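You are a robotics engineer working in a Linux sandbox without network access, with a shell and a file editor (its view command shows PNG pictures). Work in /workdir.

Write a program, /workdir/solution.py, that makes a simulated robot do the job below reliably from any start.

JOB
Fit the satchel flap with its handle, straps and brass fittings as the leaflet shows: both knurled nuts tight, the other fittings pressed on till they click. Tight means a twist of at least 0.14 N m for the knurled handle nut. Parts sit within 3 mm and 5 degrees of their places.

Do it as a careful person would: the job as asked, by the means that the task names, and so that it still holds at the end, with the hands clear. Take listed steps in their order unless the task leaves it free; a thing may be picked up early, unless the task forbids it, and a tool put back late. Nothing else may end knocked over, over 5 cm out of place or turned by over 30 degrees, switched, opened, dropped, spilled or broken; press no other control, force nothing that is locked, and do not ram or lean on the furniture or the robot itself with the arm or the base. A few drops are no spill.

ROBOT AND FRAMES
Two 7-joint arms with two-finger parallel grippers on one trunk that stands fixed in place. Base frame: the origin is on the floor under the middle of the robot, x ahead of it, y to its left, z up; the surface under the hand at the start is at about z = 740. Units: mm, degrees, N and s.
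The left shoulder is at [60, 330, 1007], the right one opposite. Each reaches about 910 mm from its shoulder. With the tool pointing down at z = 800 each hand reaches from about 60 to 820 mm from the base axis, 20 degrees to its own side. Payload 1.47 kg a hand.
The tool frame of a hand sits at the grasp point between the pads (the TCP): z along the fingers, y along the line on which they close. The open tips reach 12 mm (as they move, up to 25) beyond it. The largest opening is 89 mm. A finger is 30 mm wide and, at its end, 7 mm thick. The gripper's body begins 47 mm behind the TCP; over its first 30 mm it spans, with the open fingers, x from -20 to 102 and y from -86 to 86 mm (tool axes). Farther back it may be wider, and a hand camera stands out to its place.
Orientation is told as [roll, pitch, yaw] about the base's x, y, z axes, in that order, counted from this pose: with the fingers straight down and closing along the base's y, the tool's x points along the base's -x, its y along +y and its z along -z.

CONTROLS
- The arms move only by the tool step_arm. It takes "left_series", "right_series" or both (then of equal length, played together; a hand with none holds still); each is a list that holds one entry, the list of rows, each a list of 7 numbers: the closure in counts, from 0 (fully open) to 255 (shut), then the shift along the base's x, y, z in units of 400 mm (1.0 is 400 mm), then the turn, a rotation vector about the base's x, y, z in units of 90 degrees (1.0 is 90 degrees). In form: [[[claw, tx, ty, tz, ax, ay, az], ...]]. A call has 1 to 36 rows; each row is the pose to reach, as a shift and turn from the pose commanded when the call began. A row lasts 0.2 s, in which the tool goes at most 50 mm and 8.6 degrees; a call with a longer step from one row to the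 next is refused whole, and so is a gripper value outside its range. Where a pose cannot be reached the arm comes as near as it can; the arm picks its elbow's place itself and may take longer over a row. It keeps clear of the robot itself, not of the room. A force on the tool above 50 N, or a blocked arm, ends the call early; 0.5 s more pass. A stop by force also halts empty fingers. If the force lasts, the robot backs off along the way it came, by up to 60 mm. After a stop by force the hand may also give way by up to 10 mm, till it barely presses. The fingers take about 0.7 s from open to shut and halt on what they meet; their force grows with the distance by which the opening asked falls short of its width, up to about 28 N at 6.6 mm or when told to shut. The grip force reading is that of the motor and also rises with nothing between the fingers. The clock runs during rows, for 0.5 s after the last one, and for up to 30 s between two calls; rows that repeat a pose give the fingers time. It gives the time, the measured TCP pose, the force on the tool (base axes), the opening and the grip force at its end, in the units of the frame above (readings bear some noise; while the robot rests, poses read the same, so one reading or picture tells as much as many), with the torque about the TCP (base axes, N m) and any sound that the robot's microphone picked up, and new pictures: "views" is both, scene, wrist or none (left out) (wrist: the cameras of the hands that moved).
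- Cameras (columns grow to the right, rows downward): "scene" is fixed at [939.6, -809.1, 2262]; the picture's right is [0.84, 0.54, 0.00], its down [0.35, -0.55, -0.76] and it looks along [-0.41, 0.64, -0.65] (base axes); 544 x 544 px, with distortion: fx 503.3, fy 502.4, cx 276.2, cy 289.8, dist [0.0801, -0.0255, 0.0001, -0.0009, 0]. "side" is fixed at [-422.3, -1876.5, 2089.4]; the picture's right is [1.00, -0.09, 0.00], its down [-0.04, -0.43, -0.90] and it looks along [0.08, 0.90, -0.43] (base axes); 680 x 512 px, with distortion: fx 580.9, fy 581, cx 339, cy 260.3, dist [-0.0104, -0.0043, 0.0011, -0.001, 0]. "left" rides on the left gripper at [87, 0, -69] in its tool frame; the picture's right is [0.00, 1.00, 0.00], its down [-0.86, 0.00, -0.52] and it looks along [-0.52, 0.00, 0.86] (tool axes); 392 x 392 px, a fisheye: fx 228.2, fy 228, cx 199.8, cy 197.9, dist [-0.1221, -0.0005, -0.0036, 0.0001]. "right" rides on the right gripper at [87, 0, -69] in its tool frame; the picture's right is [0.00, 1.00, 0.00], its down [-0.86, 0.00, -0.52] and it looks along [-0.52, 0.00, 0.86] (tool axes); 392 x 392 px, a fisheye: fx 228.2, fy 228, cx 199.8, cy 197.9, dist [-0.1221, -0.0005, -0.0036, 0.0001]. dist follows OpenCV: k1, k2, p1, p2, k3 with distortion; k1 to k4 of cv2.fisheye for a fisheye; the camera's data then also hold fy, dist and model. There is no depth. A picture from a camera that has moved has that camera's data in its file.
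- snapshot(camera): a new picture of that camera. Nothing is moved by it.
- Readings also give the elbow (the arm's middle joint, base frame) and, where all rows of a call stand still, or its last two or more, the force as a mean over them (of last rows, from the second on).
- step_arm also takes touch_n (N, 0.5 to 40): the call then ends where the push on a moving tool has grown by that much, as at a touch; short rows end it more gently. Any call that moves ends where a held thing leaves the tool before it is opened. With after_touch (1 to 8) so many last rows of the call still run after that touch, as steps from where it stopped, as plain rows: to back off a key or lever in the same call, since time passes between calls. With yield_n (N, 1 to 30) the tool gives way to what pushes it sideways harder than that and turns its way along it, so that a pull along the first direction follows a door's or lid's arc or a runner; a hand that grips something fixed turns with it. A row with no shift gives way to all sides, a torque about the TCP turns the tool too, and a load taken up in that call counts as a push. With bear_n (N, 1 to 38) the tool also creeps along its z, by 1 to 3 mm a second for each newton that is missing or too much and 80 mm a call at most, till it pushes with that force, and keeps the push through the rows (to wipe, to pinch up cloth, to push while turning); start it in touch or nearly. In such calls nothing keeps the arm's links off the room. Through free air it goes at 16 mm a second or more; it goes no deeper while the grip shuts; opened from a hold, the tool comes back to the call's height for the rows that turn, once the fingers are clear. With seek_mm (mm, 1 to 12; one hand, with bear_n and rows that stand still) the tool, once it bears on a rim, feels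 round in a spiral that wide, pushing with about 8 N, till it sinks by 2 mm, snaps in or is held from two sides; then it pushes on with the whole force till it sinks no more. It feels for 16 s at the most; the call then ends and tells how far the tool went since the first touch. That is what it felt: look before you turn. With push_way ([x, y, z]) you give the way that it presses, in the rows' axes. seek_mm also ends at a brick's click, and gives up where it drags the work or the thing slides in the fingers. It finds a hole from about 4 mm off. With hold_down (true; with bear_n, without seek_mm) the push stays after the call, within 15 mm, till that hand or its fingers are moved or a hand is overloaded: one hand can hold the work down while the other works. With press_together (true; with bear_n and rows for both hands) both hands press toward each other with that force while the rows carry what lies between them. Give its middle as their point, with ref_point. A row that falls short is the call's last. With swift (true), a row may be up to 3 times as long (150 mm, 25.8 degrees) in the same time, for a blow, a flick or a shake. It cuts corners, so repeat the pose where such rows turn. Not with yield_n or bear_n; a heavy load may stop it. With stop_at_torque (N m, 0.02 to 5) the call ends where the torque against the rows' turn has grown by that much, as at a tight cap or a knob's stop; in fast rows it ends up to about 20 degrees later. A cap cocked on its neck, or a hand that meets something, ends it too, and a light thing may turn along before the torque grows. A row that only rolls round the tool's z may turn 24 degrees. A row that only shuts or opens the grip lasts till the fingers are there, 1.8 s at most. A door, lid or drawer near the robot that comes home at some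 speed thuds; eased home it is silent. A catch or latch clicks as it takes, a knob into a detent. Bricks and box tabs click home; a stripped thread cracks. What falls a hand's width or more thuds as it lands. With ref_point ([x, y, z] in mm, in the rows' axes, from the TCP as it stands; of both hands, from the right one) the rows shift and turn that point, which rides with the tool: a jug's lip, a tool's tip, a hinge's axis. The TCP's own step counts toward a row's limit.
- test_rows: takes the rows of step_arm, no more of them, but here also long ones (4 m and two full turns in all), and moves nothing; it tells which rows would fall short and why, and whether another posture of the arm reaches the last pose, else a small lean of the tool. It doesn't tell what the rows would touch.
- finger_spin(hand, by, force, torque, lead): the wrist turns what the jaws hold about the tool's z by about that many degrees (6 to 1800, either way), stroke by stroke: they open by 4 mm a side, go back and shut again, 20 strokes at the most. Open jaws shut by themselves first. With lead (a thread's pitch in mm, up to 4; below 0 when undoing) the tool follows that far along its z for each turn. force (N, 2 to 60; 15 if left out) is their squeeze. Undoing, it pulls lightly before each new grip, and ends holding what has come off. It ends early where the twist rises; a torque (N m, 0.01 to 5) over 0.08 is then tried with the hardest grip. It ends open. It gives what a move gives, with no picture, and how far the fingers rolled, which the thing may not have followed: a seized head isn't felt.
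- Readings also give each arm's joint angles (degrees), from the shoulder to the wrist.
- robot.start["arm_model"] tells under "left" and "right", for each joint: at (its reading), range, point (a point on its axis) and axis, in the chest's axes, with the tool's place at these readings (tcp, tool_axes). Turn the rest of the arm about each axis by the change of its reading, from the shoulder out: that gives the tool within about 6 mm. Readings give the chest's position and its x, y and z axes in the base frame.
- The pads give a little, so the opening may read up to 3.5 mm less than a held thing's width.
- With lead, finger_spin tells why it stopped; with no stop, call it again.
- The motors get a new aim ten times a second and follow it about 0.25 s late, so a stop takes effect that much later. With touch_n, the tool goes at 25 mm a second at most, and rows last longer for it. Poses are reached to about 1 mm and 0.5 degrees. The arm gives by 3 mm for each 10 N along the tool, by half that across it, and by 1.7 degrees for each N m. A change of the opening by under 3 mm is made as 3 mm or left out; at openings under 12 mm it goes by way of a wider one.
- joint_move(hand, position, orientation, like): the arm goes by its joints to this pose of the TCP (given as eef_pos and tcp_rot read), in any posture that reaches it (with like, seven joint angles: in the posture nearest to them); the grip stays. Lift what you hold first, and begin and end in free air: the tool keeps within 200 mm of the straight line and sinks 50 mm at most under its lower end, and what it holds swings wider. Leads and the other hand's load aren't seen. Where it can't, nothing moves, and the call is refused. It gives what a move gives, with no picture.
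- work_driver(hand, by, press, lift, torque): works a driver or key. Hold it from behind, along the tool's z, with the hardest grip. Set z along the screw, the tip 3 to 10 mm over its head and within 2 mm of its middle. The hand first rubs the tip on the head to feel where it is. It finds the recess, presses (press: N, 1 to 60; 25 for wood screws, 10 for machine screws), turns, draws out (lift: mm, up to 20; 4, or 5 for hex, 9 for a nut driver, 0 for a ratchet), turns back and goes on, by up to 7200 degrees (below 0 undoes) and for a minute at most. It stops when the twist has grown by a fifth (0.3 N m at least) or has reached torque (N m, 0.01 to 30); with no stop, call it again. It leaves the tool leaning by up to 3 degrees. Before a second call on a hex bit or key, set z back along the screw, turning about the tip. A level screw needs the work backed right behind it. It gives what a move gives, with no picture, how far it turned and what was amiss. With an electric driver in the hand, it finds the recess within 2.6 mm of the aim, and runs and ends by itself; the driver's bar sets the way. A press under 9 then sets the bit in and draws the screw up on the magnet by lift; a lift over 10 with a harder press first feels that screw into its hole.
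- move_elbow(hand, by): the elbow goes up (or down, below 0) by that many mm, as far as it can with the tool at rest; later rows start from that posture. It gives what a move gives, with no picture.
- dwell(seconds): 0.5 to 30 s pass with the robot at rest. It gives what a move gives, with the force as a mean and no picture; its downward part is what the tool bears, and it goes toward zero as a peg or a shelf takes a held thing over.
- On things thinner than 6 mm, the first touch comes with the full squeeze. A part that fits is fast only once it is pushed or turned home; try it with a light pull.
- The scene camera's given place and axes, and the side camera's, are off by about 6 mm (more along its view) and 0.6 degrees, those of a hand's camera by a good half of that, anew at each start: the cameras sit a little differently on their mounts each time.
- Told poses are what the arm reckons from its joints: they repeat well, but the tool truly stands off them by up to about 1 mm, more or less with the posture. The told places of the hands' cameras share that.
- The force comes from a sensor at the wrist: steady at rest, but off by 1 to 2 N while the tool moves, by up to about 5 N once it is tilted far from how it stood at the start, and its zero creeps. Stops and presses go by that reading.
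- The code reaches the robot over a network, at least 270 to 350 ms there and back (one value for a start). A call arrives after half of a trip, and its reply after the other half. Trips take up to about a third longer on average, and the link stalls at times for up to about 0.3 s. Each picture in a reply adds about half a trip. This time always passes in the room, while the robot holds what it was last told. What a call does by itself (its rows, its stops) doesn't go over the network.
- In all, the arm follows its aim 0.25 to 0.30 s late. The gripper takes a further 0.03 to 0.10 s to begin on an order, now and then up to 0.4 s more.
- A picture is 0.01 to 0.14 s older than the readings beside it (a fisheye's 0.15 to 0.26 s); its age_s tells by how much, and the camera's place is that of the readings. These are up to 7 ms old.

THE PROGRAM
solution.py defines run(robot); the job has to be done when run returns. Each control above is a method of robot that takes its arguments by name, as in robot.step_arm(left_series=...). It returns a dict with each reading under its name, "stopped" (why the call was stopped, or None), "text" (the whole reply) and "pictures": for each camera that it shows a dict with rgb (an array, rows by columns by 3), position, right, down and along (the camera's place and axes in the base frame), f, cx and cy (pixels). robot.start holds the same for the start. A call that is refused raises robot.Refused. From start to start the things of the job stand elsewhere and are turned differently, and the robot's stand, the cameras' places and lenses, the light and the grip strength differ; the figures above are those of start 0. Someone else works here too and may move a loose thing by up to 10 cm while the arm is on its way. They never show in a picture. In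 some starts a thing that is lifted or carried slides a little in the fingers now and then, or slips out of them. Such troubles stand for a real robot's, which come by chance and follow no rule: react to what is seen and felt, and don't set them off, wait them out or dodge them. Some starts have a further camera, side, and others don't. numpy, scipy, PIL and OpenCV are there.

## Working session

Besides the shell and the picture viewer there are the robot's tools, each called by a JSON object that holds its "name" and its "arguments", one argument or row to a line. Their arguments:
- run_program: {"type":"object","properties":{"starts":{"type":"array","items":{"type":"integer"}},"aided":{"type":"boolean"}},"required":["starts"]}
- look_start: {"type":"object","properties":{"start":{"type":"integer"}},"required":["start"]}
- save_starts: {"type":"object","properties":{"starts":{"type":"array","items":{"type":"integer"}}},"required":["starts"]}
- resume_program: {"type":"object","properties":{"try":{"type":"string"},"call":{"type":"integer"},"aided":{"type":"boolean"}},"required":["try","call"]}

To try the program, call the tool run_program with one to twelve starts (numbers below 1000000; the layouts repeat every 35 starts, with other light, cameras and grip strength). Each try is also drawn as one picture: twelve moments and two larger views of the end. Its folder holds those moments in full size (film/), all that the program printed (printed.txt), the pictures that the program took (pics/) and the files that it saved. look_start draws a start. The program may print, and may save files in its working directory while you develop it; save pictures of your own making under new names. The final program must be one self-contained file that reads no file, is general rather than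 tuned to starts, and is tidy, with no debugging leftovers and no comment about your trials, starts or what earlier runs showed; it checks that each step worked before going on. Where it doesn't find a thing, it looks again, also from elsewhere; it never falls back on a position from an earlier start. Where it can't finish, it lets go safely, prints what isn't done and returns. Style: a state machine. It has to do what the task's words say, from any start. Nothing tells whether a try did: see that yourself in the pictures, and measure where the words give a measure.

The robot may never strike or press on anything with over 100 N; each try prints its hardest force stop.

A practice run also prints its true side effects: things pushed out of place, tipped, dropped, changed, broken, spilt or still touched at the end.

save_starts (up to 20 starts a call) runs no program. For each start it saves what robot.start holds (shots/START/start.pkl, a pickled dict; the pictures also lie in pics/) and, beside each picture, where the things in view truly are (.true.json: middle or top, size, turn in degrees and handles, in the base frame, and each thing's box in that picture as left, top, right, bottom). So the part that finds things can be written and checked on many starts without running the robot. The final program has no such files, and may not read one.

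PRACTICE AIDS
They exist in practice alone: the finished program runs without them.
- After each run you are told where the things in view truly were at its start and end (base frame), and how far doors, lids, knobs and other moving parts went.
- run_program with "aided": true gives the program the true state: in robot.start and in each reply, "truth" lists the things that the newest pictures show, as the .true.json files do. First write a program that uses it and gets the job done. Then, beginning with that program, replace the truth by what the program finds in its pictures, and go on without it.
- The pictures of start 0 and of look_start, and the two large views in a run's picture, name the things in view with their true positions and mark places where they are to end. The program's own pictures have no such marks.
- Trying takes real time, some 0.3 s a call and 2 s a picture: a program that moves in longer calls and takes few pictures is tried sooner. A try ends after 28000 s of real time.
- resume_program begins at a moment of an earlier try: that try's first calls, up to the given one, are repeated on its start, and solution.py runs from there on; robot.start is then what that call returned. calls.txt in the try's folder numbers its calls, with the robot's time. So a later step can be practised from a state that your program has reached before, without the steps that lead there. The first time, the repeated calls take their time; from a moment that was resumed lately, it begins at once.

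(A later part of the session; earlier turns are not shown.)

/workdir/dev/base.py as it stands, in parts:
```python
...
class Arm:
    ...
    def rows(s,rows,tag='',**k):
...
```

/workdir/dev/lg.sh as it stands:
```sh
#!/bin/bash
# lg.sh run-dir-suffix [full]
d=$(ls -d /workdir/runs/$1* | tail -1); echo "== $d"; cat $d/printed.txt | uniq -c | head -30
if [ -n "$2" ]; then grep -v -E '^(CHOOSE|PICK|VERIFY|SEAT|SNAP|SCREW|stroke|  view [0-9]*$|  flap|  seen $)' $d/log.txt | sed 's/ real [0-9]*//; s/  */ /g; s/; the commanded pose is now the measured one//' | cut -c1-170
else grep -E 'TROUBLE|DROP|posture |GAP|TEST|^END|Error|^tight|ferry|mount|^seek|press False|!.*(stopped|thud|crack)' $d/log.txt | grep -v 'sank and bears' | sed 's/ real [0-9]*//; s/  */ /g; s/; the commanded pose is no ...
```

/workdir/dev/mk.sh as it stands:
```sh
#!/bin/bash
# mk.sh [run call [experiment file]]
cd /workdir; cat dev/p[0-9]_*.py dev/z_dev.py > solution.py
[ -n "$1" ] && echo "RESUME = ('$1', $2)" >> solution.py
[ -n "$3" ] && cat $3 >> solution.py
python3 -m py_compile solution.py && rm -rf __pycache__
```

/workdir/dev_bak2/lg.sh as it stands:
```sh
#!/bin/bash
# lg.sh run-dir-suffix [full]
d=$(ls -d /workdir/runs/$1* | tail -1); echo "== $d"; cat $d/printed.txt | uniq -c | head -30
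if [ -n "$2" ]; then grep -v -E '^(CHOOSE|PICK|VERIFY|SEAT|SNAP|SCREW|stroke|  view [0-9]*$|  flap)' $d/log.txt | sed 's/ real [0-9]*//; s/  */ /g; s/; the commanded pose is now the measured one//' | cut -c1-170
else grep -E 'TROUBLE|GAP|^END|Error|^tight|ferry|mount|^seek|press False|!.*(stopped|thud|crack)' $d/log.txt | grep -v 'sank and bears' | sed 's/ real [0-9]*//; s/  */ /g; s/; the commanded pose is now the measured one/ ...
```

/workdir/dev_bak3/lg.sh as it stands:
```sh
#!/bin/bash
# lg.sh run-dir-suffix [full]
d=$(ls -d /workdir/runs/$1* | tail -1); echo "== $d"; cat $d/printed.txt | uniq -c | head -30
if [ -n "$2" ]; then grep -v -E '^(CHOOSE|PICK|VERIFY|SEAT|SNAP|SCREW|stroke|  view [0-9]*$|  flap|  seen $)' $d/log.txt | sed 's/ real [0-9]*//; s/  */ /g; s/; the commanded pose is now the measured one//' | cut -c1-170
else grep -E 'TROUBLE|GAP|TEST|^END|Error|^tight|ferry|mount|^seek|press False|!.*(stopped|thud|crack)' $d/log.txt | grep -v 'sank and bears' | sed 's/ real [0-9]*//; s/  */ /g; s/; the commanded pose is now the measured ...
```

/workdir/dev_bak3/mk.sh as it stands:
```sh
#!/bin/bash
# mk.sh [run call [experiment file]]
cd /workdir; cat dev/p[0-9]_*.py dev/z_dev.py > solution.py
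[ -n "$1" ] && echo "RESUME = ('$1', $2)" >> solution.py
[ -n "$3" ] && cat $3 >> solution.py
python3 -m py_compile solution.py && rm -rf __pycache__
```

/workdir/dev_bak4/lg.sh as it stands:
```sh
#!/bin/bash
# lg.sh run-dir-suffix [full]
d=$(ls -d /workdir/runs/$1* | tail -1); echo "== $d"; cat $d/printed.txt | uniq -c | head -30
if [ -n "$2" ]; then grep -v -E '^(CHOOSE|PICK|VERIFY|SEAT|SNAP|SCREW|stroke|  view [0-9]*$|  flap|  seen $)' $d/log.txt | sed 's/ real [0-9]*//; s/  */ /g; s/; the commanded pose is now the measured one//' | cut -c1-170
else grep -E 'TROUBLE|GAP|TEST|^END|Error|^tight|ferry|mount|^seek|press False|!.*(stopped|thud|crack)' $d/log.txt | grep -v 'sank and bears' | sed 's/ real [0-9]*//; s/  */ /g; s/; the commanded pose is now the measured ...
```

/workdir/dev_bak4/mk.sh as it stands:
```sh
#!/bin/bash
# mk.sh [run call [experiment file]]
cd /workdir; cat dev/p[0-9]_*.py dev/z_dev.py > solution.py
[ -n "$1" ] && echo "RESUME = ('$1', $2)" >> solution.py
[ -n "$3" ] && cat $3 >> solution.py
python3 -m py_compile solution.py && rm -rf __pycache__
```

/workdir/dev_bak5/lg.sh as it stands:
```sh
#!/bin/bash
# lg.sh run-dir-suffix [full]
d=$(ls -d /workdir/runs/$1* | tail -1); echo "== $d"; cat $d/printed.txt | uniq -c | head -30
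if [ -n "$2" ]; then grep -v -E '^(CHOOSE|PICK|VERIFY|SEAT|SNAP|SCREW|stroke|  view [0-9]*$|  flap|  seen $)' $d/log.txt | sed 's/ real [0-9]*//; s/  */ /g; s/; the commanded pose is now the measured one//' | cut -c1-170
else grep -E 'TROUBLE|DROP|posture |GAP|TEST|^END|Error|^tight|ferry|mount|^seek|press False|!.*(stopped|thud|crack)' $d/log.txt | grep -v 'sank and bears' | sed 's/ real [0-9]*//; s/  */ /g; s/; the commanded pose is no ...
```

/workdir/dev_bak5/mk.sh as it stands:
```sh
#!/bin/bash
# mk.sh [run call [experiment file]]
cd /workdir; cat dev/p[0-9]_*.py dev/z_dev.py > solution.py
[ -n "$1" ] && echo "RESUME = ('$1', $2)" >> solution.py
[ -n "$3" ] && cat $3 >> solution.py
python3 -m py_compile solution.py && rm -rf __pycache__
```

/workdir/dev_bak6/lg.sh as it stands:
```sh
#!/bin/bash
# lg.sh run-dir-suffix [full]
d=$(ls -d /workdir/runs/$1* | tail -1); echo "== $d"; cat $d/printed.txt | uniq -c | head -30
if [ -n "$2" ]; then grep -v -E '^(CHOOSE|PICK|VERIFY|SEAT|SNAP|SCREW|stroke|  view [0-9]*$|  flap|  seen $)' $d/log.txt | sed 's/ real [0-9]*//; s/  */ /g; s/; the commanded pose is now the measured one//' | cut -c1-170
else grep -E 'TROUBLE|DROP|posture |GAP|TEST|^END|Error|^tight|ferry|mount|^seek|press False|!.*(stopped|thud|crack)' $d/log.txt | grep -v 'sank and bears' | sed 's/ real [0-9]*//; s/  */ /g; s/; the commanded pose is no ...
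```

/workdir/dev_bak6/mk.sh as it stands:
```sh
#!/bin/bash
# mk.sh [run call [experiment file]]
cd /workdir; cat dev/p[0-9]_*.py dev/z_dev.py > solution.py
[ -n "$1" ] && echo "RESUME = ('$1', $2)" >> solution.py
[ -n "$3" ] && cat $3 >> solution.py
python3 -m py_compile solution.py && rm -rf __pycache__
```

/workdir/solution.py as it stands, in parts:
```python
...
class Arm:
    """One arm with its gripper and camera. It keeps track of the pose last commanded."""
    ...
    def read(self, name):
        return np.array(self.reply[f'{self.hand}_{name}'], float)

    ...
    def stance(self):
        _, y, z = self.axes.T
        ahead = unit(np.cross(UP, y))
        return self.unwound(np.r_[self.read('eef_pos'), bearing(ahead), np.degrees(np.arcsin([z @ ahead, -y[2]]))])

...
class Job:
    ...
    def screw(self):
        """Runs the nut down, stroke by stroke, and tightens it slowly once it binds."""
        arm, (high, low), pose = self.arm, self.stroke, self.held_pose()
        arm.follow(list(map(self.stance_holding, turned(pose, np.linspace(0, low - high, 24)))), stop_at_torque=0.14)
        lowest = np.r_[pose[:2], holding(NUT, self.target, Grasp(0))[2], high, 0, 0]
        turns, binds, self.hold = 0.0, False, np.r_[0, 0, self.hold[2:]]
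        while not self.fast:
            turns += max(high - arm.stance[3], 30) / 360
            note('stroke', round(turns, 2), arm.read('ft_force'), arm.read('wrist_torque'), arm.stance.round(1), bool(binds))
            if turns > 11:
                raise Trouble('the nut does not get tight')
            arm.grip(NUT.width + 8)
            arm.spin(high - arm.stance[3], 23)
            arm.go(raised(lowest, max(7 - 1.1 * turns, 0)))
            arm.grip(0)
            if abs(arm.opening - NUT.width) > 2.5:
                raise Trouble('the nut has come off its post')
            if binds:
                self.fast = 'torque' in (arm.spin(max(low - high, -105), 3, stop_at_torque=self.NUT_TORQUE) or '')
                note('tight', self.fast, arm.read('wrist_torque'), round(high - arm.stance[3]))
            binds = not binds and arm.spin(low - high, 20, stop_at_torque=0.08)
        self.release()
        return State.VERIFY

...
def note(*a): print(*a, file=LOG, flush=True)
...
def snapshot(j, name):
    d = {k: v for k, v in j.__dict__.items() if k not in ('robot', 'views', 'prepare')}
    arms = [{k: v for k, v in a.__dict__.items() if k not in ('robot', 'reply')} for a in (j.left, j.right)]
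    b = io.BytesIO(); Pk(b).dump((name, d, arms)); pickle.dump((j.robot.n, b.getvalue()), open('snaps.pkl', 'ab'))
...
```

```bash
cd /workdir; ls runs/044_start51 | grep -v chart; dev/lg.sh 044_start51 full | sed -n 28,150p
```

```text
calls.txt
film
film.png
joints.txt
log.txt
pics
printed.txt
snaps.pkl
solution.py
views.pkl
 view 14 true [-0.2 -1.3] z 754.0 754.0 yaw 12.0 12.3 tilt 0
 move 2 left 0.0 0.0 0.0 0.0 0.0 [741. 281. 745. 444.] [648.8 500.9 754. 12.2] J [ -2. 36. -18.]
 grip 28.0 [ 0.1 0.2 0.2 0.1 -0.2 -0.1]
ALIGN call 26 t 107 handle bar
 ! 28 ['stopped in row 11 (left hand): the held thing left the tool']
 TROUBLE Trouble('the part slipped out of the fingers')
RECOVER call 28 t 111 handle bar
SEARCH call 31 t 115 handle bar
 view 15 true [-9.4 47.4] z 740.0 763.4 yaw 39.0 54.9 tilt 3
 seen [(0, [688.0, 438.0, 740.0, 38.0], np.float64(0.29)), (0, [667.0, 419.0, 747.0, 38.0], np.float64(0.46))]
APPROACH call 33 t 119 handle bar
 view 16 true [0.5 0.3] z 740.0 747.0 yaw 39.0 38.3 tilt 3
 seen [(0, [666.0, 419.0, 747.0, 39.0], np.float64(0.34)), (0, [693.0, 440.0, 740.0, 39.0], np.float64(0.24)), (0, [666.0, 419.0, 747.0, 39.0], np.float64(0.34))]
 move 4 left 0.0 0.0 0.0 0.0 0.0 ferry0 tip0 [514. 506. 740. 280.] [666.3 418.6 747. 38.8] J [ 8. 38. -21.]
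 grip 28.0 [ 0.9 0.4 0.3 0. 0.1 -0. ]
SET_DOWN call 37 t 134 handle bar
 down [513.9 505.8 766.2 -80.1 0.2 -0.2] [ 0.4 0.2 -0.3] 28.0
APPROACH call 43 t 148 handle bar
 view 17 true [ 0.3 -0.6] z 740.0 740.0 yaw -80.0 -80.0 tilt 0
 move 8 left 0.0 0.0 0.0 0.0 0.0 [741. 281. 745. 444.] [514.4 505.6 740. 279.5] J [-18. 15. -3.]
 grip 28.0 [ 0.4 -0.4 0.3 0.4 0. 0.1]
ALIGN call 47 t 155 handle bar
 ! 49 ['stopped in row 7 (left hand): the held thing left the tool']
 TROUBLE Trouble('the part slipped out of the fingers')
RECOVER call 49 t 159 handle bar
SEARCH call 52 t 163 handle bar
 view 18 true [-11.1 9.3] z 740.0 755.9 yaw -78.0 -69.8 tilt 0
 seen [(0, [490.0, 535.0, 740.0, 102.0], np.float64(0.45)), (0, [510.0, 408.0, 740.0, 98.0], np.float64(0.23))]
APPROACH call 54 t 168 handle bar
 view 19 true [-1.7 -1.8] z 740.0 740.0 yaw -78.0 -78.1 tilt 0
 seen [(0, [488.0, 533.0, 740.0, -78.0], np.float64(0.39)), (0, [488.0, 533.0, 740.0, 102.0], np.float64(0.38))]
 move 6 left 180.0 0.0 0.0 0.0 0.0 ferry0 tip0 [514. 492. 740. 100.] [488.4 533.5 740. -78.3] J [ -2. 14. -24.]
 grip 28.0 [ 0.9 0.5 0.4 -0.2 -0.1 -0. ]
SET_DOWN call 58 t 182 handle bar
 GAP 61 5 [-42.0, 42.0, -4.0] [502.0, 763.0, 772.0]
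 ! 61 ['stopped in row 15 (left hand): the arm was blocked (forearm on something outside)']
 TROUBLE Trouble('stopped in row 15 (left hand): the arm was blocked (forearm on something outside)')
RECOVER call 61 t 192 handle bar
 GAP 63 18 [-34.0, 40.0, -13.0] [508.0, 759.0, 800.0]
SET_DOWN call 63 t 195 handle bar
 GAP 65 19 [-34.0, 40.0, -13.0] [509.0, 759.0, 800.0]
 down [648.6 501.4 779.2 12.5 -0.2 0.1] [-0.4 -0.5 0.1] 28.0
APPROACH call 68 t 206 handle bar
 view 20 true [-0.2 -0.3] z 754.0 754.0 yaw -168.0 -167.7 tilt 0
 move 7 left 180.0 0.0 0.0 0.0 0.0 [741. 281. 745. 264.] [648.5 501.5 754. 192.4] J [-11. 35. -7.]
 grip 28.0 [ 0.1 0.2 -0.1 0.2 -0.2 0.1]
ALIGN call 74 t 222 handle bar
 view 21 true [-0.3 0.1] z 772.0 772.1 yaw -96.0 -95.8 tilt 0
held handle bar [-0. -0.06 0. -0.15] 0.42
lower [-0. 0. 0.4 0.2 0. -0.1] [-1.8 0.1 2.9]
 view 22 true [-0.5 0.2] z 745.0 745.4 yaw -95.0 -95.4 tilt 0
verify handle bar [-0.3 -0.1 0. 0. ] 0.4
APPROACH call 83 t 239 ring tab
 view 23 true [-1.9 -1.1] z 754.0 754.0 yaw 5.0 5.1 tilt 0
 move 6 left 0.0 5.0 0.0 0.0 0.0 [729. 166. 749. 264.] [742.4 82.4 754. 5.1] J [22. 55. -2.]
 grip 24.0 [ 0. 0.5 1.6 -0.2 0.1 -0.1]
ALIGN call 87 t 250 ring tab
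 view 24 true [-1.3 -0. ] z 770.0 770.4 yaw -96.0 -95.5 tilt 2
held ring tab [-0.94 -0.3 0. -0.08] 0.55
lower [ 0.4 -0.1 15.6 -0.2 -0.1 -0.1] [-0.5 0.1 0.7]
 ! 93 ['stopped in row 6 (left hand): the force on the tool passed its limit at 50 N (the readings are from after the stop)']
seek [ 0.4 3. 1.4 -0.4 0.2 -0.6] [-0.4 0.1 0.5]
 view 25 true [-26. 1.6] z 749.0 750.4 yaw -99.0 -95.8 tilt 0
verify ring tab [ 3.1 2.3 0. -0.7] 0.31
 TROUBLE Trouble('the ring tab does not sit at its place')
RECOVER call 97 t 274 ring tab
SEARCH call 99 t 277 ring tab
 view 26 true [-26. 1.6] z 749.0 750.4 yaw -99.0 -95.8 tilt 0
APPROACH call 101 t 281 ring tab
 view 27 true [-0.7 -0.4] z 749.0 747.0 yaw -99.0 -98.4 tilt 0
 seen [(0, [705.0, 172.0, 747.0, -98.0], np.float64(0.52)), (0, [705.0, 172.0, 747.0, 262.0], np.float64(0.52))]
 move 129 left 0.0 35.0 0.0 0.0 0.0 ferry35 tip0 [640. 2. 740. 40.] [704.6 171.7 747. -98. ] J [-23. 57. 37.]
 grip 23.6 [-0.3 0.3 0.2 0.2 -0.2 0.2]
SET_DOWN call 105 t 294 ring tab
 down [627.8 -8.5 772.1 39.8 35.1 -0. ] [-0.2 -0.6 0.7] 23.6
APPROACH call 111 t 310 ring tab
 view 28 true [1.3 0.4] z 740.0 740.0 yaw 39.0 40.0 tilt 0
 move 6 left 0.0 0.0 0.0 0.0 0.0 [719. 168. 749. 261.] [641.5 2.4 740. 39.4] J [33. 47. -4.]
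 grip 24.0 [-0.2 -0.3 0.2 -0.1 0. -0. ]
ALIGN call 117 t 326 ring tab
 view 29 true [-0. 0.7] z 770.0 770.1 yaw -98.0 -98.5 tilt 0
held ring tab [-1.16 -0. 0. 0.39] 0.52
lower [ 0.6 0.3 16.1 0. -0.1 -0. ] [-0.5 0. 0.9]
 ! 124 ['stopped in row 6 (left hand): it sank and bears again, or is held from two sides']
seek [-3.8 4.7 -0.2 0.1 0.4 -0.2] [-0.6 0.6 1.3]
 view 30 true [-1. -0.6] z 749.0 748.8 yaw -99.0 -98.7 tilt 0
verify ring tab [-0.2 0.2 0. -0.3] 0.56
APPROACH call 128 t 357 ring tab
 view 31 true [-2.1 -0.9] z 754.0 754.0 yaw 5.0 4.7 tilt 0
 move 17 left 0.0 10.0 0.0 0.0 0.0 [737. 401. 749. 442.] [748.5 22.1 754. 5. ] J [27. 58. -2.]
 grip 24.0 [ 0.3 0.5 0.4 0.1 -0.1 -0. ]
ALIGN call 132 t 368 ring tab
 view 32 true [ 0. -0.9] z 771.0 770.5 yaw 81.0 81.5 tilt 0
held ring tab [-0.66 0.06 0. 0.16] 0.52
lower [ 0.4 -0.3 -0.5 0.1 0. -0.1] [-2. -1.2 2.9]
 view 33 true [ 0.5 -0.8] z 749.0 748.5 yaw 81.0 81.6 tilt 0
verify ring tab [ 0.2 -0.4 0. -0.4] 0.54
APPROACH call 141 t 386 rolled handle
 view 34 true [-0.9 -0.6] z 738.0 740.0 yaw -85.0 94.6 tilt 0
 move 3 left 180.0 0.0 0.0 0.0 0.0 [720. 287. 753. 262.] [487.1 328.1 740. 94.6] J [-9. 1. 9.]
 grip 14.0 [-0.1 -0.3 -0.4 -0. -0.1 0. ]
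ALIGN call 146 t 399 rolled handle
 view 35 true [ 0.4 -0.1] z 773.0 775.7 yaw 81.0 -98.7 tilt 1
held rolled handle [ 0.66 -1.5 0. 0.57] 0.4
lower [-0.1 0. -0.2 0.1 -0.1 -0. ] [-0.6 -0.5 3. ]
 view 36 true [-1.3 -0.5] z 751.0 752.8 yaw 81.0 -98.4 tilt 0
verify rolled handle [ 0.1 -0.2 0. -0.4] 0.43
APPROACH call 155 t 420 knurled handle nut
 move 27 right 15.0 10.0 0.0 0.0 0.0 ferry10 tip0 [654. -26. 740. 20.] [759.4 -97.9 740. 0. ] J [-1. 4. 16.]
CALIBRATE call 158 t 430 knurled handle nut
 mount [ 2.88 -3.19 7.11 0.35 -0.09 -0.04] [650.7 298.1 740. 261.3] 76
APPROACH call 161 t 437 knurled handle nut
 view 38 true [-1.4 -0.1] z 740.0 740.0 yaw -165.0 0.0 tilt 0
 move 27 right 15.0 10.0 0.0 0.0 0.0 ferry10 tip0 [654. -26. 740. 20.] [757.8 -98.2 740. 0. ] J [12. 55. 12.]
 grip 18.8 [-0.6 0.2 0.2 -0.1 -0.2 -0.1]
SET_DOWN call 168 t 456 knurled handle nut
 down [657.1 -24. 771.2 35. 10.1 -0. ] [ 0.7 -0.7 0.5] 18.8
APPROACH call 173 t 465 knurled handle nut
 view 39 true [1.3 0.4] z 740.0 740.0 yaw -144.0 20.0 tilt 0
 move 1 left 315.0 0.0 0.0 0.0 0.0 [707. 202. 757. 321.] [655.2 -26.1 740. 20. ] J [30. 54. 1.]
 grip 18.8 [-0.2 0.7 -0.2 0.2 0.2 -0.3]
ALIGN call 180 t 483 knurled handle nut
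 view 40 true [ 0.4 -0.3] z 773.0 772.8 yaw -45.0 119.1 tilt 0
```

View /workdir/runs/044_start51/film.png

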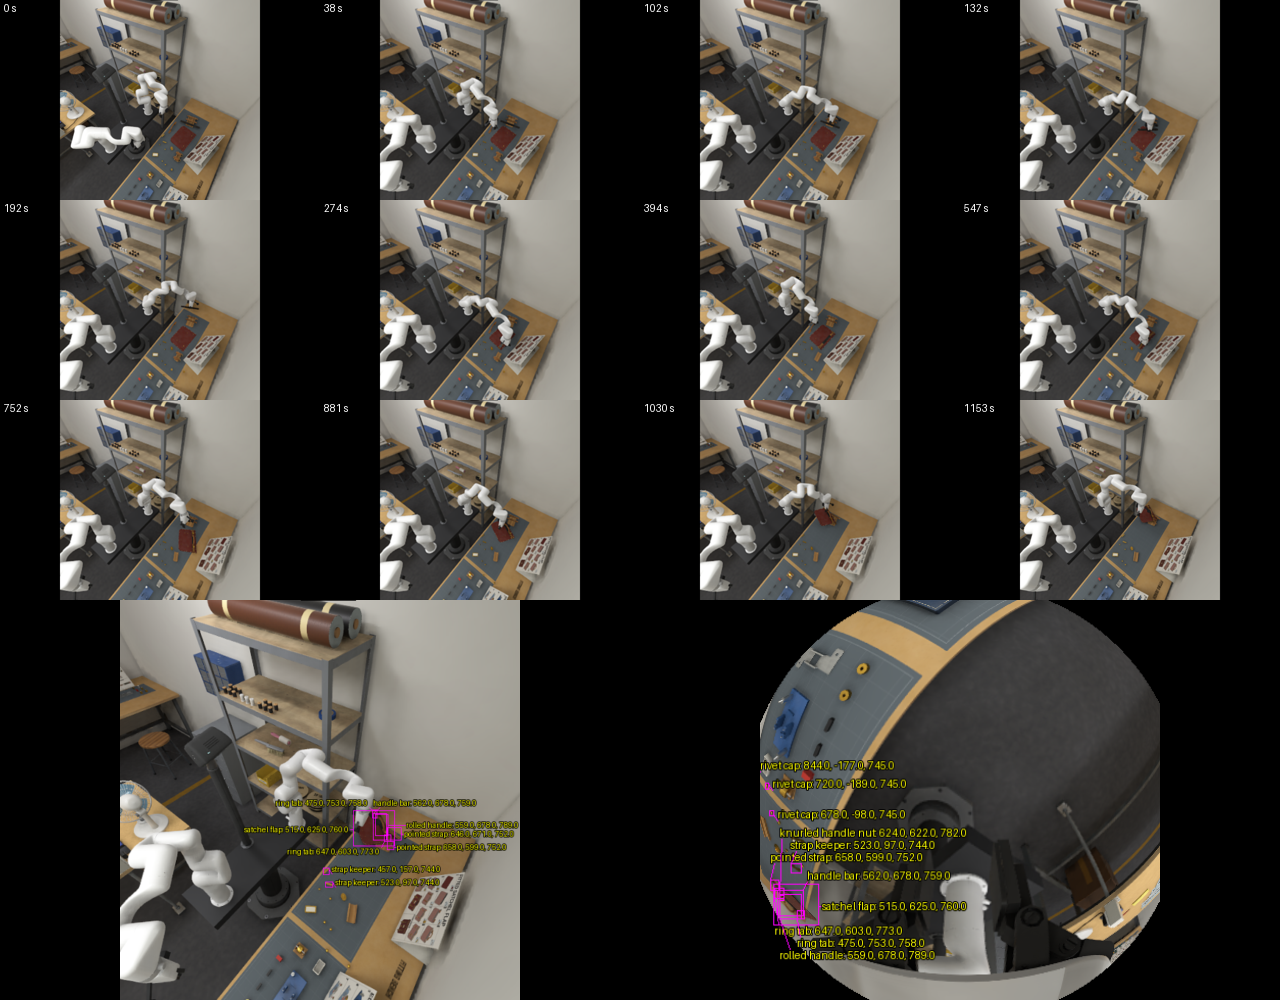

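```bash
cd /workdir; awk '/^ALIGN call 180/{f=1} f' runs/044_start51/log.txt | grep -v -E '^(CHOOSE|  view [0-9]*$|  seen $)' | sed 's/ real [0-9]*//; s/  */ /g; s/; the commanded pose is now the measured one//' | cut -c1-170 | sed -n 1,100p
```

```text
ALIGN call 180 t 483 knurled handle nut
 view 40 true [ 0.4 -0.3] z 773.0 772.8 yaw -45.0 119.1 tilt 0
 flap [650.6 298.3 740. 261.2] 62
held knurled handle nut [-0.82 -0.11 0. 0. ] 0.75
SEAT call 183 t 492 knurled handle nut
lower [ 0.4 -0.3 4.5 0.2 -0.1 -0.1] [-0.2 -0.2 0.2]
SCREW call 185 t 495 knurled handle nut
stroke 0.47 [-0.4 -0.2 -2.2] [ 0.03 -0.12 0.01] [706.6 202.3 789.9 -95.9 0. 0.1] False
stroke 0.94 [-0.4 -0.3 0.1] [-0.03 -0.09 0.01] [707.4 202.9 791.9 -96.4 0. -0. ] False
stroke 1.42 [-0.6 -0.7 0.2] [ 0.04 -0.11 0.01] [706.8 202.3 791.3 -96.4 0. -0. ] False
stroke 1.89 [-0.8 0.4 0.2] [ 0.02 -0.09 -0.02] [707.1 202.8 791.2 -96.5 -0. 0.1] False
stroke 2.36 [-1.5 -0.1 -0.1] [ 0.01 -0.11 -0.01] [707. 201.9 790.9 -96.3 -0. 0.1] False
stroke 2.84 [-1.7 -0.6 0.2] [ 0.02 -0.14 -0.01] [707.4 202.4 790.4 -96.5 -0.1 -0.1] False
stroke 3.31 [-0.9 -0.2 0.1] [ 0.03 -0.08 -0.02] [706.8 202.8 790. -96.3 -0.2 0. ] False
stroke 3.78 [-0.3 -0.1 0.1] [ 0.02 -0.12 -0.03] [707. 202.1 788.8 -95.9 -0.2 -0. ] False
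stroke 4.25 [-1.1 -0.2 0.2] [ 0.06 -0.14 0.01] [707.3 202.4 788.8 -96.3 0. -0. ] False
stroke 4.73 [-1.2 -0.8 0. ] [ 0.07 -0.16 -0.02] [707.2 201.8 787.7 -96.1 0.1 0.2] False
stroke 5.2 [-1.2 0.1 -0.1] [ 0.06 -0.22 -0.03] [707.6 202.6 787.4 -96.5 -0.1 -0.1] False
stroke 5.67 [-0.4 -0.1 -0.4] [ 0.04 -0.13 -0.02] [706.7 202.7 786.8 -96.3 -0.1 0.1] False
stroke 6.0 [-0.5 -0.2 -0.3] [ 0.01 -0.12 -0.05] [706.9 202.5 787. -43.6 0. -0.1] True
tight True [ 0. -0.08 -0.08] 33
VERIFY call 253 t 623 knurled handle nut
 view 41 true [-0.1 0. ] z 757.0 758.1 yaw -61.0 86.2 tilt 0
 flap [651.7 299.4 740. 261.3] 89
verify knurled handle nut [-0.3 0.5 0. 0. ] 0.7
APPROACH call 256 t 628 knurled handle nut
 view 42 true [-2.3 -0.4] z 740.0 740.0 yaw 148.0 0.0 tilt 0
 seen [(0, [870.0, -37.0, 740.0, 0.0], np.float64(0.51)), (0, [870.0, -37.0, 740.0, 0.0], np.float64(0.51))]
 move 100 right 15.0 49.0 0.0 0.0 0.0 ferry49 tip0 [668. 2. 740. 80.] [869.6 -37.4 740. 0. ] J [ 25. 60. -10.]
PICK call 261 t 643 knurled handle nut
 grip 18.4 [-0.9 0.9 -0.4 -0. 0. 0.1]
SET_DOWN call 263 t 649 knurled handle nut
 down [667.9 -6.2 771. 94.8 49. -0.3] [-0.5 0.4 0.6] 18.4
APPROACH call 269 t 661 knurled handle nut
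 view 43 true [0.3 0.4] z 740.0 740.0 yaw -132.0 80.0 tilt 0
 move 0 left 255.0 0.0 0.0 0.0 0.0 [734. 374. 757. 531.] [667.8 2.3 740. 80. ] J [28. 54. 1.]
PICK call 274 t 675 knurled handle nut
 grip 18.4 [ 0.6 0.7 0.4 0.2 0.1 -0.1]
ALIGN call 276 t 679 knurled handle nut
 view 44 true [0.2 0.4] z 773.0 773.0 yaw -18.0 -166.1 tilt 0
 flap [651.5 298.8 740. 261.3] 101
held knurled handle nut [-0.68 -0.18 0. 0. ] 0.75
SEAT call 279 t 689 knurled handle nut
lower [-0.1 0.3 7.7 0.2 -0. -0.2] [-0.3 0. -0.5]
seek [-0.3 2.1 3.1 1. -0. -0.4] [-2.8 0.9 8.9]
SCREW call 282 t 710 knurled handle nut
stroke 0.47 [-0.8 3. 7.2] [0.01 0.04 0.01] [733.5 375.4 788.4 -81.1 0. 0.9] False
stroke 0.74 [-0.4 -0.6 -0.2] [ 0.27 -0.2 -0.04] [734.5 376. 793.6 -7.6 0.1 0.6] True
 TROUBLE Trouble('the nut has come off its post')
RECOVER call 294 t 735 knurled handle nut
VERIFY call 296 t 738 knurled handle nut
 view 45 true [13.6 24.4] z 761.0 762.8 yaw 112.0 -166.7 tilt 0
 flap [658.4 299.5 740. 262.1] 5
 TROUBLE Trouble('the flap is not where it was')
RECOVER call 299 t 742 knurled handle nut
 view 46 true [13.6 24.4] z 761.0 762.8 yaw 112.0 -166.7 tilt 0
VERIFY call 304 t 752 knurled handle nut
 view 47 true [13.6 24.4] z 761.0 762.8 yaw 112.0 -166.7 tilt 0
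 flap [729.1 290.2 740. 299.4] 83
verify knurled handle nut [0.9 3.2 0. 0. ] 0.67
 TROUBLE Trouble('the knurled handle nut does not sit at its place')
RECOVER call 307 t 759 knurled handle nut
SEARCH call 309 t 762 knurled handle nut
 view 48 true [13.6 24.4] z 761.0 762.8 yaw 112.0 -166.7 tilt 0
APPROACH call 311 t 767 knurled handle nut
 view 49 true [-1. -1.3] z 761.0 747.0 yaw 112.0 -166.7 tilt 0
 view 50 true [2.1 9.1] z 761.0 747.0 yaw 112.0 -166.7 tilt 0
 view 51 true [ 2.5 -6.2] z 761.0 747.0 yaw 112.0 -166.7 tilt 0
 seen [(0, [746.0, 407.0, 747.0, -167.0], np.float64(0.39)), (0, [746.0, 407.0, 747.0, 0.0], np.float64(0.39))]
 move 26 left 90.0 0.0 4.0 0.0 0.0 ferry0 tip0 [556. 422. 740. 280.] [ 745.5 406.8 747. -166.7] J [-12. 54. 12.]
PICK call 318 t 783 knurled handle nut
 grip 18.8 [-0.3 -0.1 0.3 -0. -0.2 0.1]
SET_DOWN call 320 t 788 knurled handle nut
 down [560.4 423.3 783.3 10.1 0.1 -0.5] [-0.8 0.3 -2.8] 18.4
SEARCH call 326 t 800 knurled handle nut
 view 52 true [8.3 2.4] z 761.0 740.0 yaw -156.0 -80.0 tilt 0
 seen [(0, [552.0, 422.0, 740.0, 280.0], np.float64(0.6)), (0, [552.0, 422.0, 740.0, 0.0], np.float64(0.6))]
APPROACH call 328 t 804 knurled handle nut
 move 26 left 90.0 0.0 4.0 0.0 0.0 ferry0 tip0 [556. 422. 740. 280.] [552. 421.8 740. 280. ] J [-6. 15. -5.]
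INSPECT call 328 t 804 knurled handle nut
 view 53 true [12. 2.2] z 761.0 740.0 yaw -156.0 -80.0 tilt 0
 view 54 true [14. 3.2] z 761.0 740.0 yaw -157.0 -80.0 tilt 0
 view 55 true [22. 48.2] z 761.0 740.0 yaw -161.0 -80.0 tilt 0
 postures [(0, 885), (90, 1100)]
 posture 90 [561.6 426.6 740. 125. ]
APPROACH call 334 t 820 knurled handle nut
 view 56 true [12.4 43.4] z 761.0 740.0 yaw -161.0 125.0 tilt 0
 move 7 left 180.0 0.0 8.0 0.0 0.0 ferry60 tip90 [528. 408. 740. 20.] [561.6 426.6 740. 125. ] J [ 4. 20. -16.]
PICK call 336 t 826 knurled handle nut
 TROUBLE Trouble('the fingers met something above the knurled handle nut')
RECOVER call 337 t 830 knurled handle nut
SURVEY call 339 t 833 knurled handle nut
CALIBRATE call 351 t 865 
 mount [-1.63 3.67 -1.43 -0.09 0.34 -0.36] [609.9 365.3 740. 327.7] 622
LIST_PARTS call 359 t 887 
 parts strap(643,583,754):0.42 strap(630,641,754):0.42 frame(527,-84,740):0.60 lock(637,87,740):0.60 keeper(458,157,740):0.61 keeper(524,97,740):0.59 nut(570,472,747):0.4
APPROACH call 359 t 887 knurled handle nut
 view 71 true [ 3.7 -1.6] z 761.0 747.0 yaw -161.0 0.0 tilt 0
 seen [(0, [567.0, 472.0, 747.0, 0.0], np.float64(0.41)), (0, [567.0, 472.0, 747.0, 0.0], np.float64(0.41))]
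 move 26 left 345.0 0.0 1.0 0.0 0.0 ferry0 tip0 [514. 576. 740. 0.] [567.2 472.1 747. 0. ] J [ 9. 22. -27.]
```

```bash
cd /workdir; awk '/^ALIGN call 87/{f=1} /^APPROACH call 141/{f=0} f' runs/044_start51/log.txt | grep -E "flap|^[A-Z]" | grep -E "flap|ALIGN|VERIFY" | cut -c1-90; sed -n '90,95p;280,294p' runs/044_start51/calls.txt | cut -c1-260; for s in 36 41 46 49 53 38 40; do echo "== $s"; grep -B3 -A1 "^seek" runs/044_start$s/log.txt | grep -E "^(held|lower|seek|SEAT|   !)" | sed 's/ real [0-9]*//; s/  */ /g' | cut -c1-120; done
```

```text
ALIGN call 87 t 250 real 433 ring tab
  flap [670.8 287.5 740.  264.6] 73
VERIFY call 94 t 269 real 452 ring tab
  flap [667.2 292.4 740.  261.4] 35
ALIGN call 117 t 326 real 487 ring tab
  flap [656.2 294.3 740.  261.2] 38
VERIFY call 125 t 353 real 519 ring tab
  flap [651.3 297.6 740.  261.5] 116
ALIGN call 132 t 368 real 527 ring tab
  flap [650.9 297.6 740.  261.5] 68
VERIFY call 138 t 382 real 539 ring tab
  flap [650.8 297.6 740.  261.5] 88
90 258.1 s step_arm
91 259.4 s step_arm
92 261.2 s step_arm
93 267.9 s step_arm
94 269.3 s step_arm
95 270.9 s step_arm
280 690.6 s step_arm
281 692.7 s step_arm
282 710.4 s step_arm
283 714.0 s step_arm
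284 717.2 s step_arm
285 718.9 s step_arm
286 721.3 s step_arm
287 722.4 s step_arm
288 723.4 s step_arm
289 725.4 s step_arm
290 728.7 s step_arm
291 730.8 s step_arm
292 732.6 s step_arm
293 733.6 s step_arm
294 735.3 s step_arm
== 36
SEAT call 355 t 838 rivet cap
lower [ 0.6 -0.4 6.6 -0. -0.1 0.1] [0. 0.6 0.4]
 ! 358 ['stopped in row 6 (left hand): it sank and bears again, or is held from two sides; the commanded pose is now the
seek [-3.2 0.2 1.1 -0. 0.4 0.1] [-0.8 1.3 2.6]
SEAT call 403 t 951 rivet cap
lower [ 0.3 0. 6. 0.2 -0.3 -0.1] [-1. 0.5 0.3]
 ! 406 ['heard: snap', 'stopped in row 6 (left hand): it sank and bears again, or is held from two sides; the commanded 
seek [-0.9 -0.5 0. 0. 0.4 -0.2] [-0.1 0.1 0.4]
held strap keeper [ 1.22 -0.18 0. 0.59] 0.66
SEAT call 450 t 1055 strap keeper
lower [ 0.2 0.4 3. -0.1 -0. -0.3] [0. 0.4 0.9]
seek [-0.4 0.6 2.7 -0.5 -0.1 -0.1] [-1.7 -2.6 8.4]
held strap keeper [-0.01 0.16 0. -0.39] 0.65
SEAT call 476 t 1142 strap keeper
lower [ 0.7 -0.5 4. -0. -0.1 -0. ] [0.4 0.4 0.8]
seek [-2.2 -7.4 1.1 -0.2 0.1 -0.4] [ 5.2 -2.5 8.6]
held oval turn lock [-0.53 0.28 0. -2.92] 0.51
SEAT call 511 t 1233 oval turn lock
lower [ 0.2 -0.2 4.4 0. 0.1 0. ] [0.4 0.3 0.6]
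seek [-4.9 -0.4 1. -3.3 0.7 0.2] [ 1.8 -5.9 9. ]
== 41
held ring tab [-0.7 -0.16 0. 0.52] 0.48
SEAT call 40 t 143 ring tab
lower [ 0. 0.3 9.5 0.1 -0.1 -0. ] [0.2 0.2 0.2]
seek [ 0.7 0.6 -0.3 0.3 0.1 0.3] [ 0.7 -3.4 7.9]
SEAT call 333 t 803 rivet cap
lower [ 0.2 0.2 5.7 -0. -0. 0.4] [-1.3 0.3 0.5]
 ! 336 ['heard: snap', 'stopped in row 6 (left hand): it sank and bears again, or is held from two sides; the commanded 
seek [-4.1 -2.9 -0.7 -0.1 0.9 -0. ] [-0.6 1.7 -2. ]
SEAT call 347 t 844 rivet cap
lower [ 0.8 -0.4 6.5 -0. 0. -0. ] [-0.3 0.3 0.5]
 ! 350 ['stopped in row 6 (left hand): it sank and bears again, or is held from two sides; the commanded pose is now the
seek [-3.7 1. 1. 0.1 0.1 0.1] [-0.6 1. 2.5]
SEAT call 365 t 883 rivet cap
lower [-0.2 -0.2 5.5 0.1 -0.1 0.1] [-1.3 0.2 0.6]
 ! 368 ['heard: snap', 'stopped in row 6 (left hand): it sank and bears again, or is held from two sides; the commanded 
seek [-0.4 -0.2 0. 0.1 0.2 -0. ] [0.1 0.4 0.4]
held strap keeper [-0.44 0.48 0. -1.17] 0.44
SEAT call 407 t 973 strap keeper
lower [ 1. -0.4 4.1 -0.2 0. -0. ] [-0.3 0.5 0.4]
seek [ 0.6 -1.9 0.7 -0.4 -0.1 0.5] [3.1 2. 5.7]
held strap keeper [ 0.29 0.16 0. -0.93] 0.52
SEAT call 442 t 1075 strap keeper
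lower [ 0.3 -0.4 3.6 -0.2 0. 0.1] [-0.7 0.3 0.7]
seek [-1. 5. 0.9 -1.3 0.3 0.4] [-5.6 -1.9 8.6]
SEAT call 461 t 1134 name card frame
lower [-0.1 0.1 3.3 -0.1 -0. 0.2] [-0.6 0.5 -0.3]
 ! 464 ['heard: snap', 'stopped in row 6 (left hand): it sank and bears again, or is held from two sides; the commanded 
seek [-0.4 0.8 0. -0.2 -0. 0.1] [-0.4 -0.3 -0.9]
SEAT call 476 t 1168 oval turn lock
lower [ 0.6 0.9 3.2 0.1 0.1 -0. ] [-0.9 0.9 -0.1]
 ! 479 ['heard: snap', 'stopped in row 6 (left hand): it sank and bears again, or is held from two sides; the commanded 
seek [0.1 0.8 0. 0.3 0. 0.2] [-0.3 0.6 2.9]
== 46
held pointed strap [-0.16 -0.06 0. 0.04] 0.59
SEAT call 275 t 641 pointed strap
lower [ 0.2 0.1 9.7 -0. 0.1 -0. ] [ 0.2 0. -0.3]
seek [ 2.8 8.7 -0.5 0.1 0.2 0.1] [-5.5 3.3 9.4]
held strap keeper [-1.24 -0.16 0. -0.59] 0.56
SEAT call 524 t 1236 strap keeper
lower [ 0.5 -0.5 3.2 -0.2 0.1 0.2] [-0.3 -0.7 0.1]
seek [-0.3 -2.2 0.5 -1.1 -0. -0.8] [ 3.1 -5.4 8.8]
held oval turn lock [-0.84 -0.12 0. 0.83] 0.61
SEAT call 561 t 1336 oval turn lock
lower [-0.1 0.2 4.3 0.2 0.2 -0. ] [ 0.3 0.1 -0.2]
seek [ 0.1 4.1 0.9 -0.1 0.2 0.4] [-5.6 1.9 6.8]
== 49
SEAT call 42 t 153 ring tab
lower [ 0.8 -0.1 16.3 -0. 0. -0.1] [0. 0.3 0.5]
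 ! 45 ['stopped in row 6 (left hand): it sank and bears again, or is held from two sides; the commanded pose is now the 
seek [ 0.8 1. -0.2 0.4 0.5 -0.1] [-0.2 -0.1 0.8]
SEAT call 331 t 783 rivet cap
lower [-0.2 0.2 5.7 -0. 0.1 0.2] [-0.5 -0.2 -0.1]
 ! 334 ['heard: snap', 'stopped in row 6 (left hand): it sank and bears again, or is held from two sides; the commanded 
seek [-1.2 0.3 -0.1 -0.1 0.5 -0.2] [ 0.5 -0.3 -0.1]
SEAT call 361 t 845 rivet cap
lower [-0.2 0.2 5.8 -0.2 -0. 0.4] [-0.5 0.1 0.2]
 ! 364 ['heard: snap', 'stopped in row 6 (left hand): it sank and bears again, or is held from two sides; the commanded 
seek [-2.3 -0.5 -0.5 0. 0.9 -0.2] [ 0.8 -0.6 -1. ]
SEAT call 377 t 887 rivet cap
lower [ 0.2 0.5 5.9 -0.3 -0.1 -0.1] [ 0.2 -0.2 0.4]
 ! 380 ['heard: snap', 'stopped in row 6 (left hand): it sank and bears again, or is held from two sides; the commanded 
seek [-0.2 -0. -0.4 -0.2 0.3 -0.1] [ 0.2 -0.4 1.1]
held strap keeper [-0.01 0.04 0. -0.24] 0.5
SEAT call 403 t 947 strap keeper
lower [ 0.4 0.4 3.1 -0. 0. -0.2] [ 0.9 -0.4 -0.7]
seek [-0.1 1.3 1.1 -1.2 0.5 0.3] [-0.2 -3.6 8.9]
SEAT call 462 t 1113 strap keeper
lower [ 0.2 -0.4 4.3 0. -0. 0.1] [ 0.3 0.1 -0.4]
 ! 465 ['heard: snap', 'stopped in row 6 (left hand): it sank and bears again, or is held from two sides; the commanded 
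seek [ 0.7 1.9 -0.1 -0.1 0.1 -0.5] [1. 0. 1.1]
SEAT call 479 t 1156 name card frame
lower [ 0.5 0.7 3.1 -0.2 0. 0.1] [-0.4 0.4 -0.3]
 ! 482 ['heard: snap', 'stopped in row 6 (left hand): it sank and bears again, or is held from two sides; the commanded 
seek [ 0.3 0.6 0. -0.1 -0. 0.1] [0.6 0.6 0.1]
held oval turn lock [-0.53 0.28 0. -3.49] 0.47
SEAT call 494 t 1189 oval turn lock
lower [ 0.3 0. 4. -0.1 0. -0. ] [0.6 0.1 0.5]
seek [-4.8 -2.3 0.9 -3.6 0.1 0.5] [ 4.9 -1.8 6.1]
== 53
SEAT call 56 t 185 ring tab
lower [ 1.1 0. 16.1 -0.2 -0.1 -0.1] [-0.6 0.1 0.8]
 ! 59 ['stopped in row 6 (left hand): it sank and bears again, or is held from two sides; the commanded pose is now the 
seek [-1.6 -2.8 -0.1 0.2 0.2 0. ] [-0.2 0.1 0.2]
held strap keeper [ 0.1 -0.02 0. 1.17] 0.46
SEAT call 477 t 1130 strap keeper
lower [ 0.6 0.1 3.1 0.1 0.1 -0.1] [-0.6 0.3 1. ]
seek [-0.3 1.2 1.2 -1.5 0.3 0.6] [ 0.7 -4.6 9.2]
held oval turn lock [ 0.16 -0.09 0. 2.97] 0.45
SEAT call 527 t 1262 oval turn lock
lower [-0.4 0.3 3.5 0.3 0.1 -0.1] [-1.4 0.5 1.6]
seek [-0.7 -1. 1.3 1.9 0.5 0.6] [ 1.8 -4.7 8.7]
== 38
held strap keeper [ 1.24 0.08 0. -1.17] 0.52
SEAT call 378 t 872 strap keeper
lower [ 0.7 -0.6 3.7 -0.2 0.2 -0.1] [-0.4 0.2 0.8]
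seek [ 0.6 -0.4 2.4 0.4 0.7 0.2] [-2.6 -5.1 9.8]
held strap keeper [ 0.28 -0.26 0. -0.2 ] 0.62
SEAT call 417 t 981 strap keeper
lower [ 0.5 0.1 4.3 0.2 0.1 -0. ] [-0.4 0.5 0.6]
seek [-5.5 2. 1. -0.5 -0.1 0.2] [-2.1 -4. 9.9]
held oval turn lock [-0.5 -0.24 0. 0.63] 0.5
SEAT call 480 t 1140 oval turn lock
lower [-0.3 -0.7 4.6 0.1 0.1 0.1] [-0.8 0.8 1.5]
seek [-5. 1.1 1.3 -0.4 1. 0.2] [ 0.5 -5.8 9.8]
== 40
SEAT call 40 t 148 ring tab
lower [ 0.6 -0.3 16.4 -0.1 -0.1 0.1] [-0.3 0.3 0.3]
 ! 43 ['stopped in row 6 (left hand): it sank and bears again, or is held from two sides; the commanded pose is now the 
seek [-1.6 3.5 0. -0.2 0.1 -0. ] [-0.4 0.2 0. ]
SEAT call 54 t 186 ring tab
lower [ 0.1 0.3 15.8 -0.1 -0.1 0.1] [-0.5 0.1 0.2]
 ! 57 ['stopped in row 6 (left hand): it sank and bears again, or is held from two sides; the commanded pose is now the 
seek [-0.9 -0.7 -0.3 0.1 0.5 -0. ] [-0.7 -0.1 1.1]
SEAT call 68 t 224 rolled handle
lower [ 0. 0.5 11.9 0.1 0.1 0.2] [-0.5 0.2 0.7]
 ! 71 ['stopped in row 6 (left hand): it sank and bears again, or is held from two sides; the commanded pose is now the 
seek [ 1.4 -3.1 6. 0. -1.4 0.3] [-0.6 0.4 1.5]
SEAT call 277 t 665 rivet cap
lower [ 0.5 -0.4 7.1 -0. 0. 0.2] [-1.2 0.4 1.3]
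 ! 280 ['heard: snap', 'stopped in row 6 (left hand): it sank and bears again, or is held from two sides; the commanded 
seek [ 0.2 2.6 0.3 0.1 0.2 -0.1] [-0.5 0.2 1.4]
SEAT call 310 t 740 rivet cap
lower [ 0.6 0.5 6.1 -0.2 0.1 -0.1] [-1.9 0.1 0.9]
 ! 313 ['heard: snap', 'stopped in row 6 (left hand): it sank and bears again, or is held from two sides; the commanded 
seek [-0.7 0.1 0. -0.3 0.5 -0.1] [-1.2 -0.1 0.6]
SEAT call 324 t 768 rivet cap
lower [-0.3 0.2 5.8 -0.2 -0.1 -0. ] [-1.7 0.5 0.9]
 ! 327 ['heard: snap', 'stopped in row 6 (left hand): it sank and bears again, or is held from two sides; the commanded 
seek [-1.3 0.4 -0.3 -0.2 0.3 0. ] [-1. 0.2 1.5]
SEAT call 339 t 802 rivet cap
lower [-0.1 -0.6 5.8 -0.3 0. 0.2] [-1.7 0.5 0.5]
 ! 342 ['heard: snap', 'stopped in row 6 (left hand): it sank and bears again, or is held from two sides; the commanded 
seek [-0.7 -0.3 0. -0.4 0.4 0.2] [-0.9 0.4 1.1]
held strap keeper [-0.41 -0.16 0. -0.05] 0.52
SEAT call 427 t 1012 strap keeper
lower [ 0.4 -0.4 3.2 -0. 0. -0. ] [-0.2 0. 0.5]
seek [-0. 0.3 0.7 -1.6 0.1 -0.2] [-0.9 0. 8.4]
SEAT call 467 t 1126 name card frame
lower [ 0.2 0.1 4.2 0.2 0.2 -0.1] [-0.4 -0.7 0.3]
 ! 470 ['heard: snap', 'stopped in row 6 (left hand): it sank and bears again, or is held from two sides; the commanded 
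seek [ 0.1 -0.7 -0.1 -0. 0.1 0.1] [-0.2 -0.5 1.3]
held oval turn lock [-0. 0.04 0. -0.63] 0.48
SEAT call 482 t 1159 oval turn lock
lower [-0.4 -0.6 4.8 -0.3 0. -0.2] [-0.5 0.4 0.6]
seek [-0.4 6.8 1.1 -0.1 0.1 -0.3] [-6.2 1.8 9.3]
```

```bash
cd /workdir; grep -h -A3 "^ALIGN.*oval turn lock" runs/044_*/log.txt | grep -E "view|held" | paste - - | sed 's/  */ /g' | cut -c1-150; cat > dev/x_nut.py <<'E'

def experiment(j):
    arm = j.arm; _s = Arm.send
    def send(self, rows, **o):
        r = _s(self, rows, **o); keep = self.reply
        T = j.robot.snapshot(camera='scene').get('truth') or []
        note(j.robot.n, len(rows), rows[-1].round(1), '->', self.stance.round(1), self.read('ft_force'), self.read('wrist_torque'), self.opening, [(t['centre'], t['yaw'], t['tilt']) for t in T if t['name'] == 'satchel flap' or 'handle nut' in t['name'] and t['centre'][1] > 300])
        return r
    Arm.send = send
    j.screw()
E
dev/mk.sh 044_start51 282 dev/x_nut.py; sed -i 's/if turns > 11:/if turns > 1.5:/' solution.py
```

```text
 view 78	held oval turn lock [-0.53 0.28 0. -2.92] 0.51
 view 71	held oval turn lock [-0.5 -0.24 0. 0.63] 0.5
 view 77	held oval turn lock [-0. 0.04 0. -0.63] 0.48
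 view 70	held oval turn lock [-0.25 -0.26 0. 0.83] 0.46
 view 99	held oval turn lock [-0.84 -0.12 0. 0.83] 0.61
 view 81	held oval turn lock [-0.53 0.28 0. -3.49] 0.47
 view 82	held oval turn lock [ 0.16 -0.09 0. 2.97] 0.45
```

{"name": "resume_program", "arguments": {
  "try": "044_start51",
  "call": 282,
  "aided": true
}}

```text
start 51: the program crashed; ended at 755 s after 36 calls; force stops 1, the hardest at 50 N; side effects: bag nut0 is still touched; picture: runs/045_start51/film.png
truly, at the start (base frame, mm): satchel flap middle [671.0, 287.0, 753.0], turned -96.0 degrees; handle bar middle [648.0, 500.0, 756.0], turned 12.0 degrees; pointed strap middle [637.0, 559.0, 756.0], turned -78.0 degrees; pointed strap middle [624.0, 618.0, 756.0], turned -78.0 degrees; ring tab middle [742.0, 82.0, 758.0], turned 5.0 degrees; ring tab middle [747.0, 22.0, 758.0], turned 5.0 degrees; rolled handle middle [486.0, 328.0, 765.0], turned -85.0 degrees; knurled handle nut middle [869.0, -37.0, 748.0], turned 148.0 degrees; strap keeper middle [523.0, 97.0, 744.0], turned 18.0 degrees; knurled handle nut middle [758.0, -98.0, 748.0], turned -165.0 degrees; strap keeper middle [457.0, 157.0, 744.0], turned 83.0 degrees; rivet cap middle [494.0, 39.0, 745.0], turned -82.0 degrees; oval turn lock middle [636.0, 87.0, 749.0], turned -39.0 degrees; name card frame middle [526.0, -84.0, 744.0], turned 34.0 degrees; paint roller middle [610.0, -270.0, 764.0], turned -90.0 degrees; roller cradle middle [610.0, -270.0, 754.0], turned -90.0 degrees
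truly, at the end (base frame, mm): satchel flap middle [699.0, 273.0, 753.0], turned -68.0 degrees; handle bar middle [764.0, 299.0, 747.0], turned -68.0 degrees; pointed strap middle [637.0, 559.0, 756.0], turned -78.0 degrees; pointed strap middle [624.0, 618.0, 756.0], turned -78.0 degrees; ring tab middle [807.0, 193.0, 753.0], turned -68.0 degrees; ring tab middle [721.0, 406.0, 753.0], turned 112.0 degrees; rolled handle middle [764.0, 299.0, 778.0], turned 112.0 degrees; strap keeper middle [523.0, 97.0, 744.0], turned 18.0 degrees; knurled handle nut middle [797.0, 220.0, 765.0], turned -30.0 degrees; strap keeper middle [457.0, 157.0, 744.0], turned 83.0 degrees; rivet cap middle [678.0, -98.0, 745.0], turned -17.0 degrees; rivet cap middle [720.0, -189.0, 745.0], turned 18.0 degrees; rivet cap middle [844.0, -177.0, 745.0], turned 75.0 degrees; oval turn lock middle [636.0, 87.0, 749.0], turned -39.0 degrees; name card frame middle [526.0, -84.0, 744.0], turned 34.0 degrees; strap rest middle [636.0, 559.0, 747.0], turned -78.0 degrees
Traceback (most recent call last):
  File "solution.py", line 1951, in run
    if 'experiment' in globals(): return experiment(j)
                                         ~~~~~~~~~~^^^
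  File "solution.py", line 1968, in experiment
    j.screw()
    ~~~~~~~^^
  File "solution.py", line 1932, in g
    try: r = f(self)
             ~^^^^^^
  File "solution.py", line 1740, in screw
    raise Trouble('the nut does not get tight')
<run_path>.Trouble: the nut does not get tight
```

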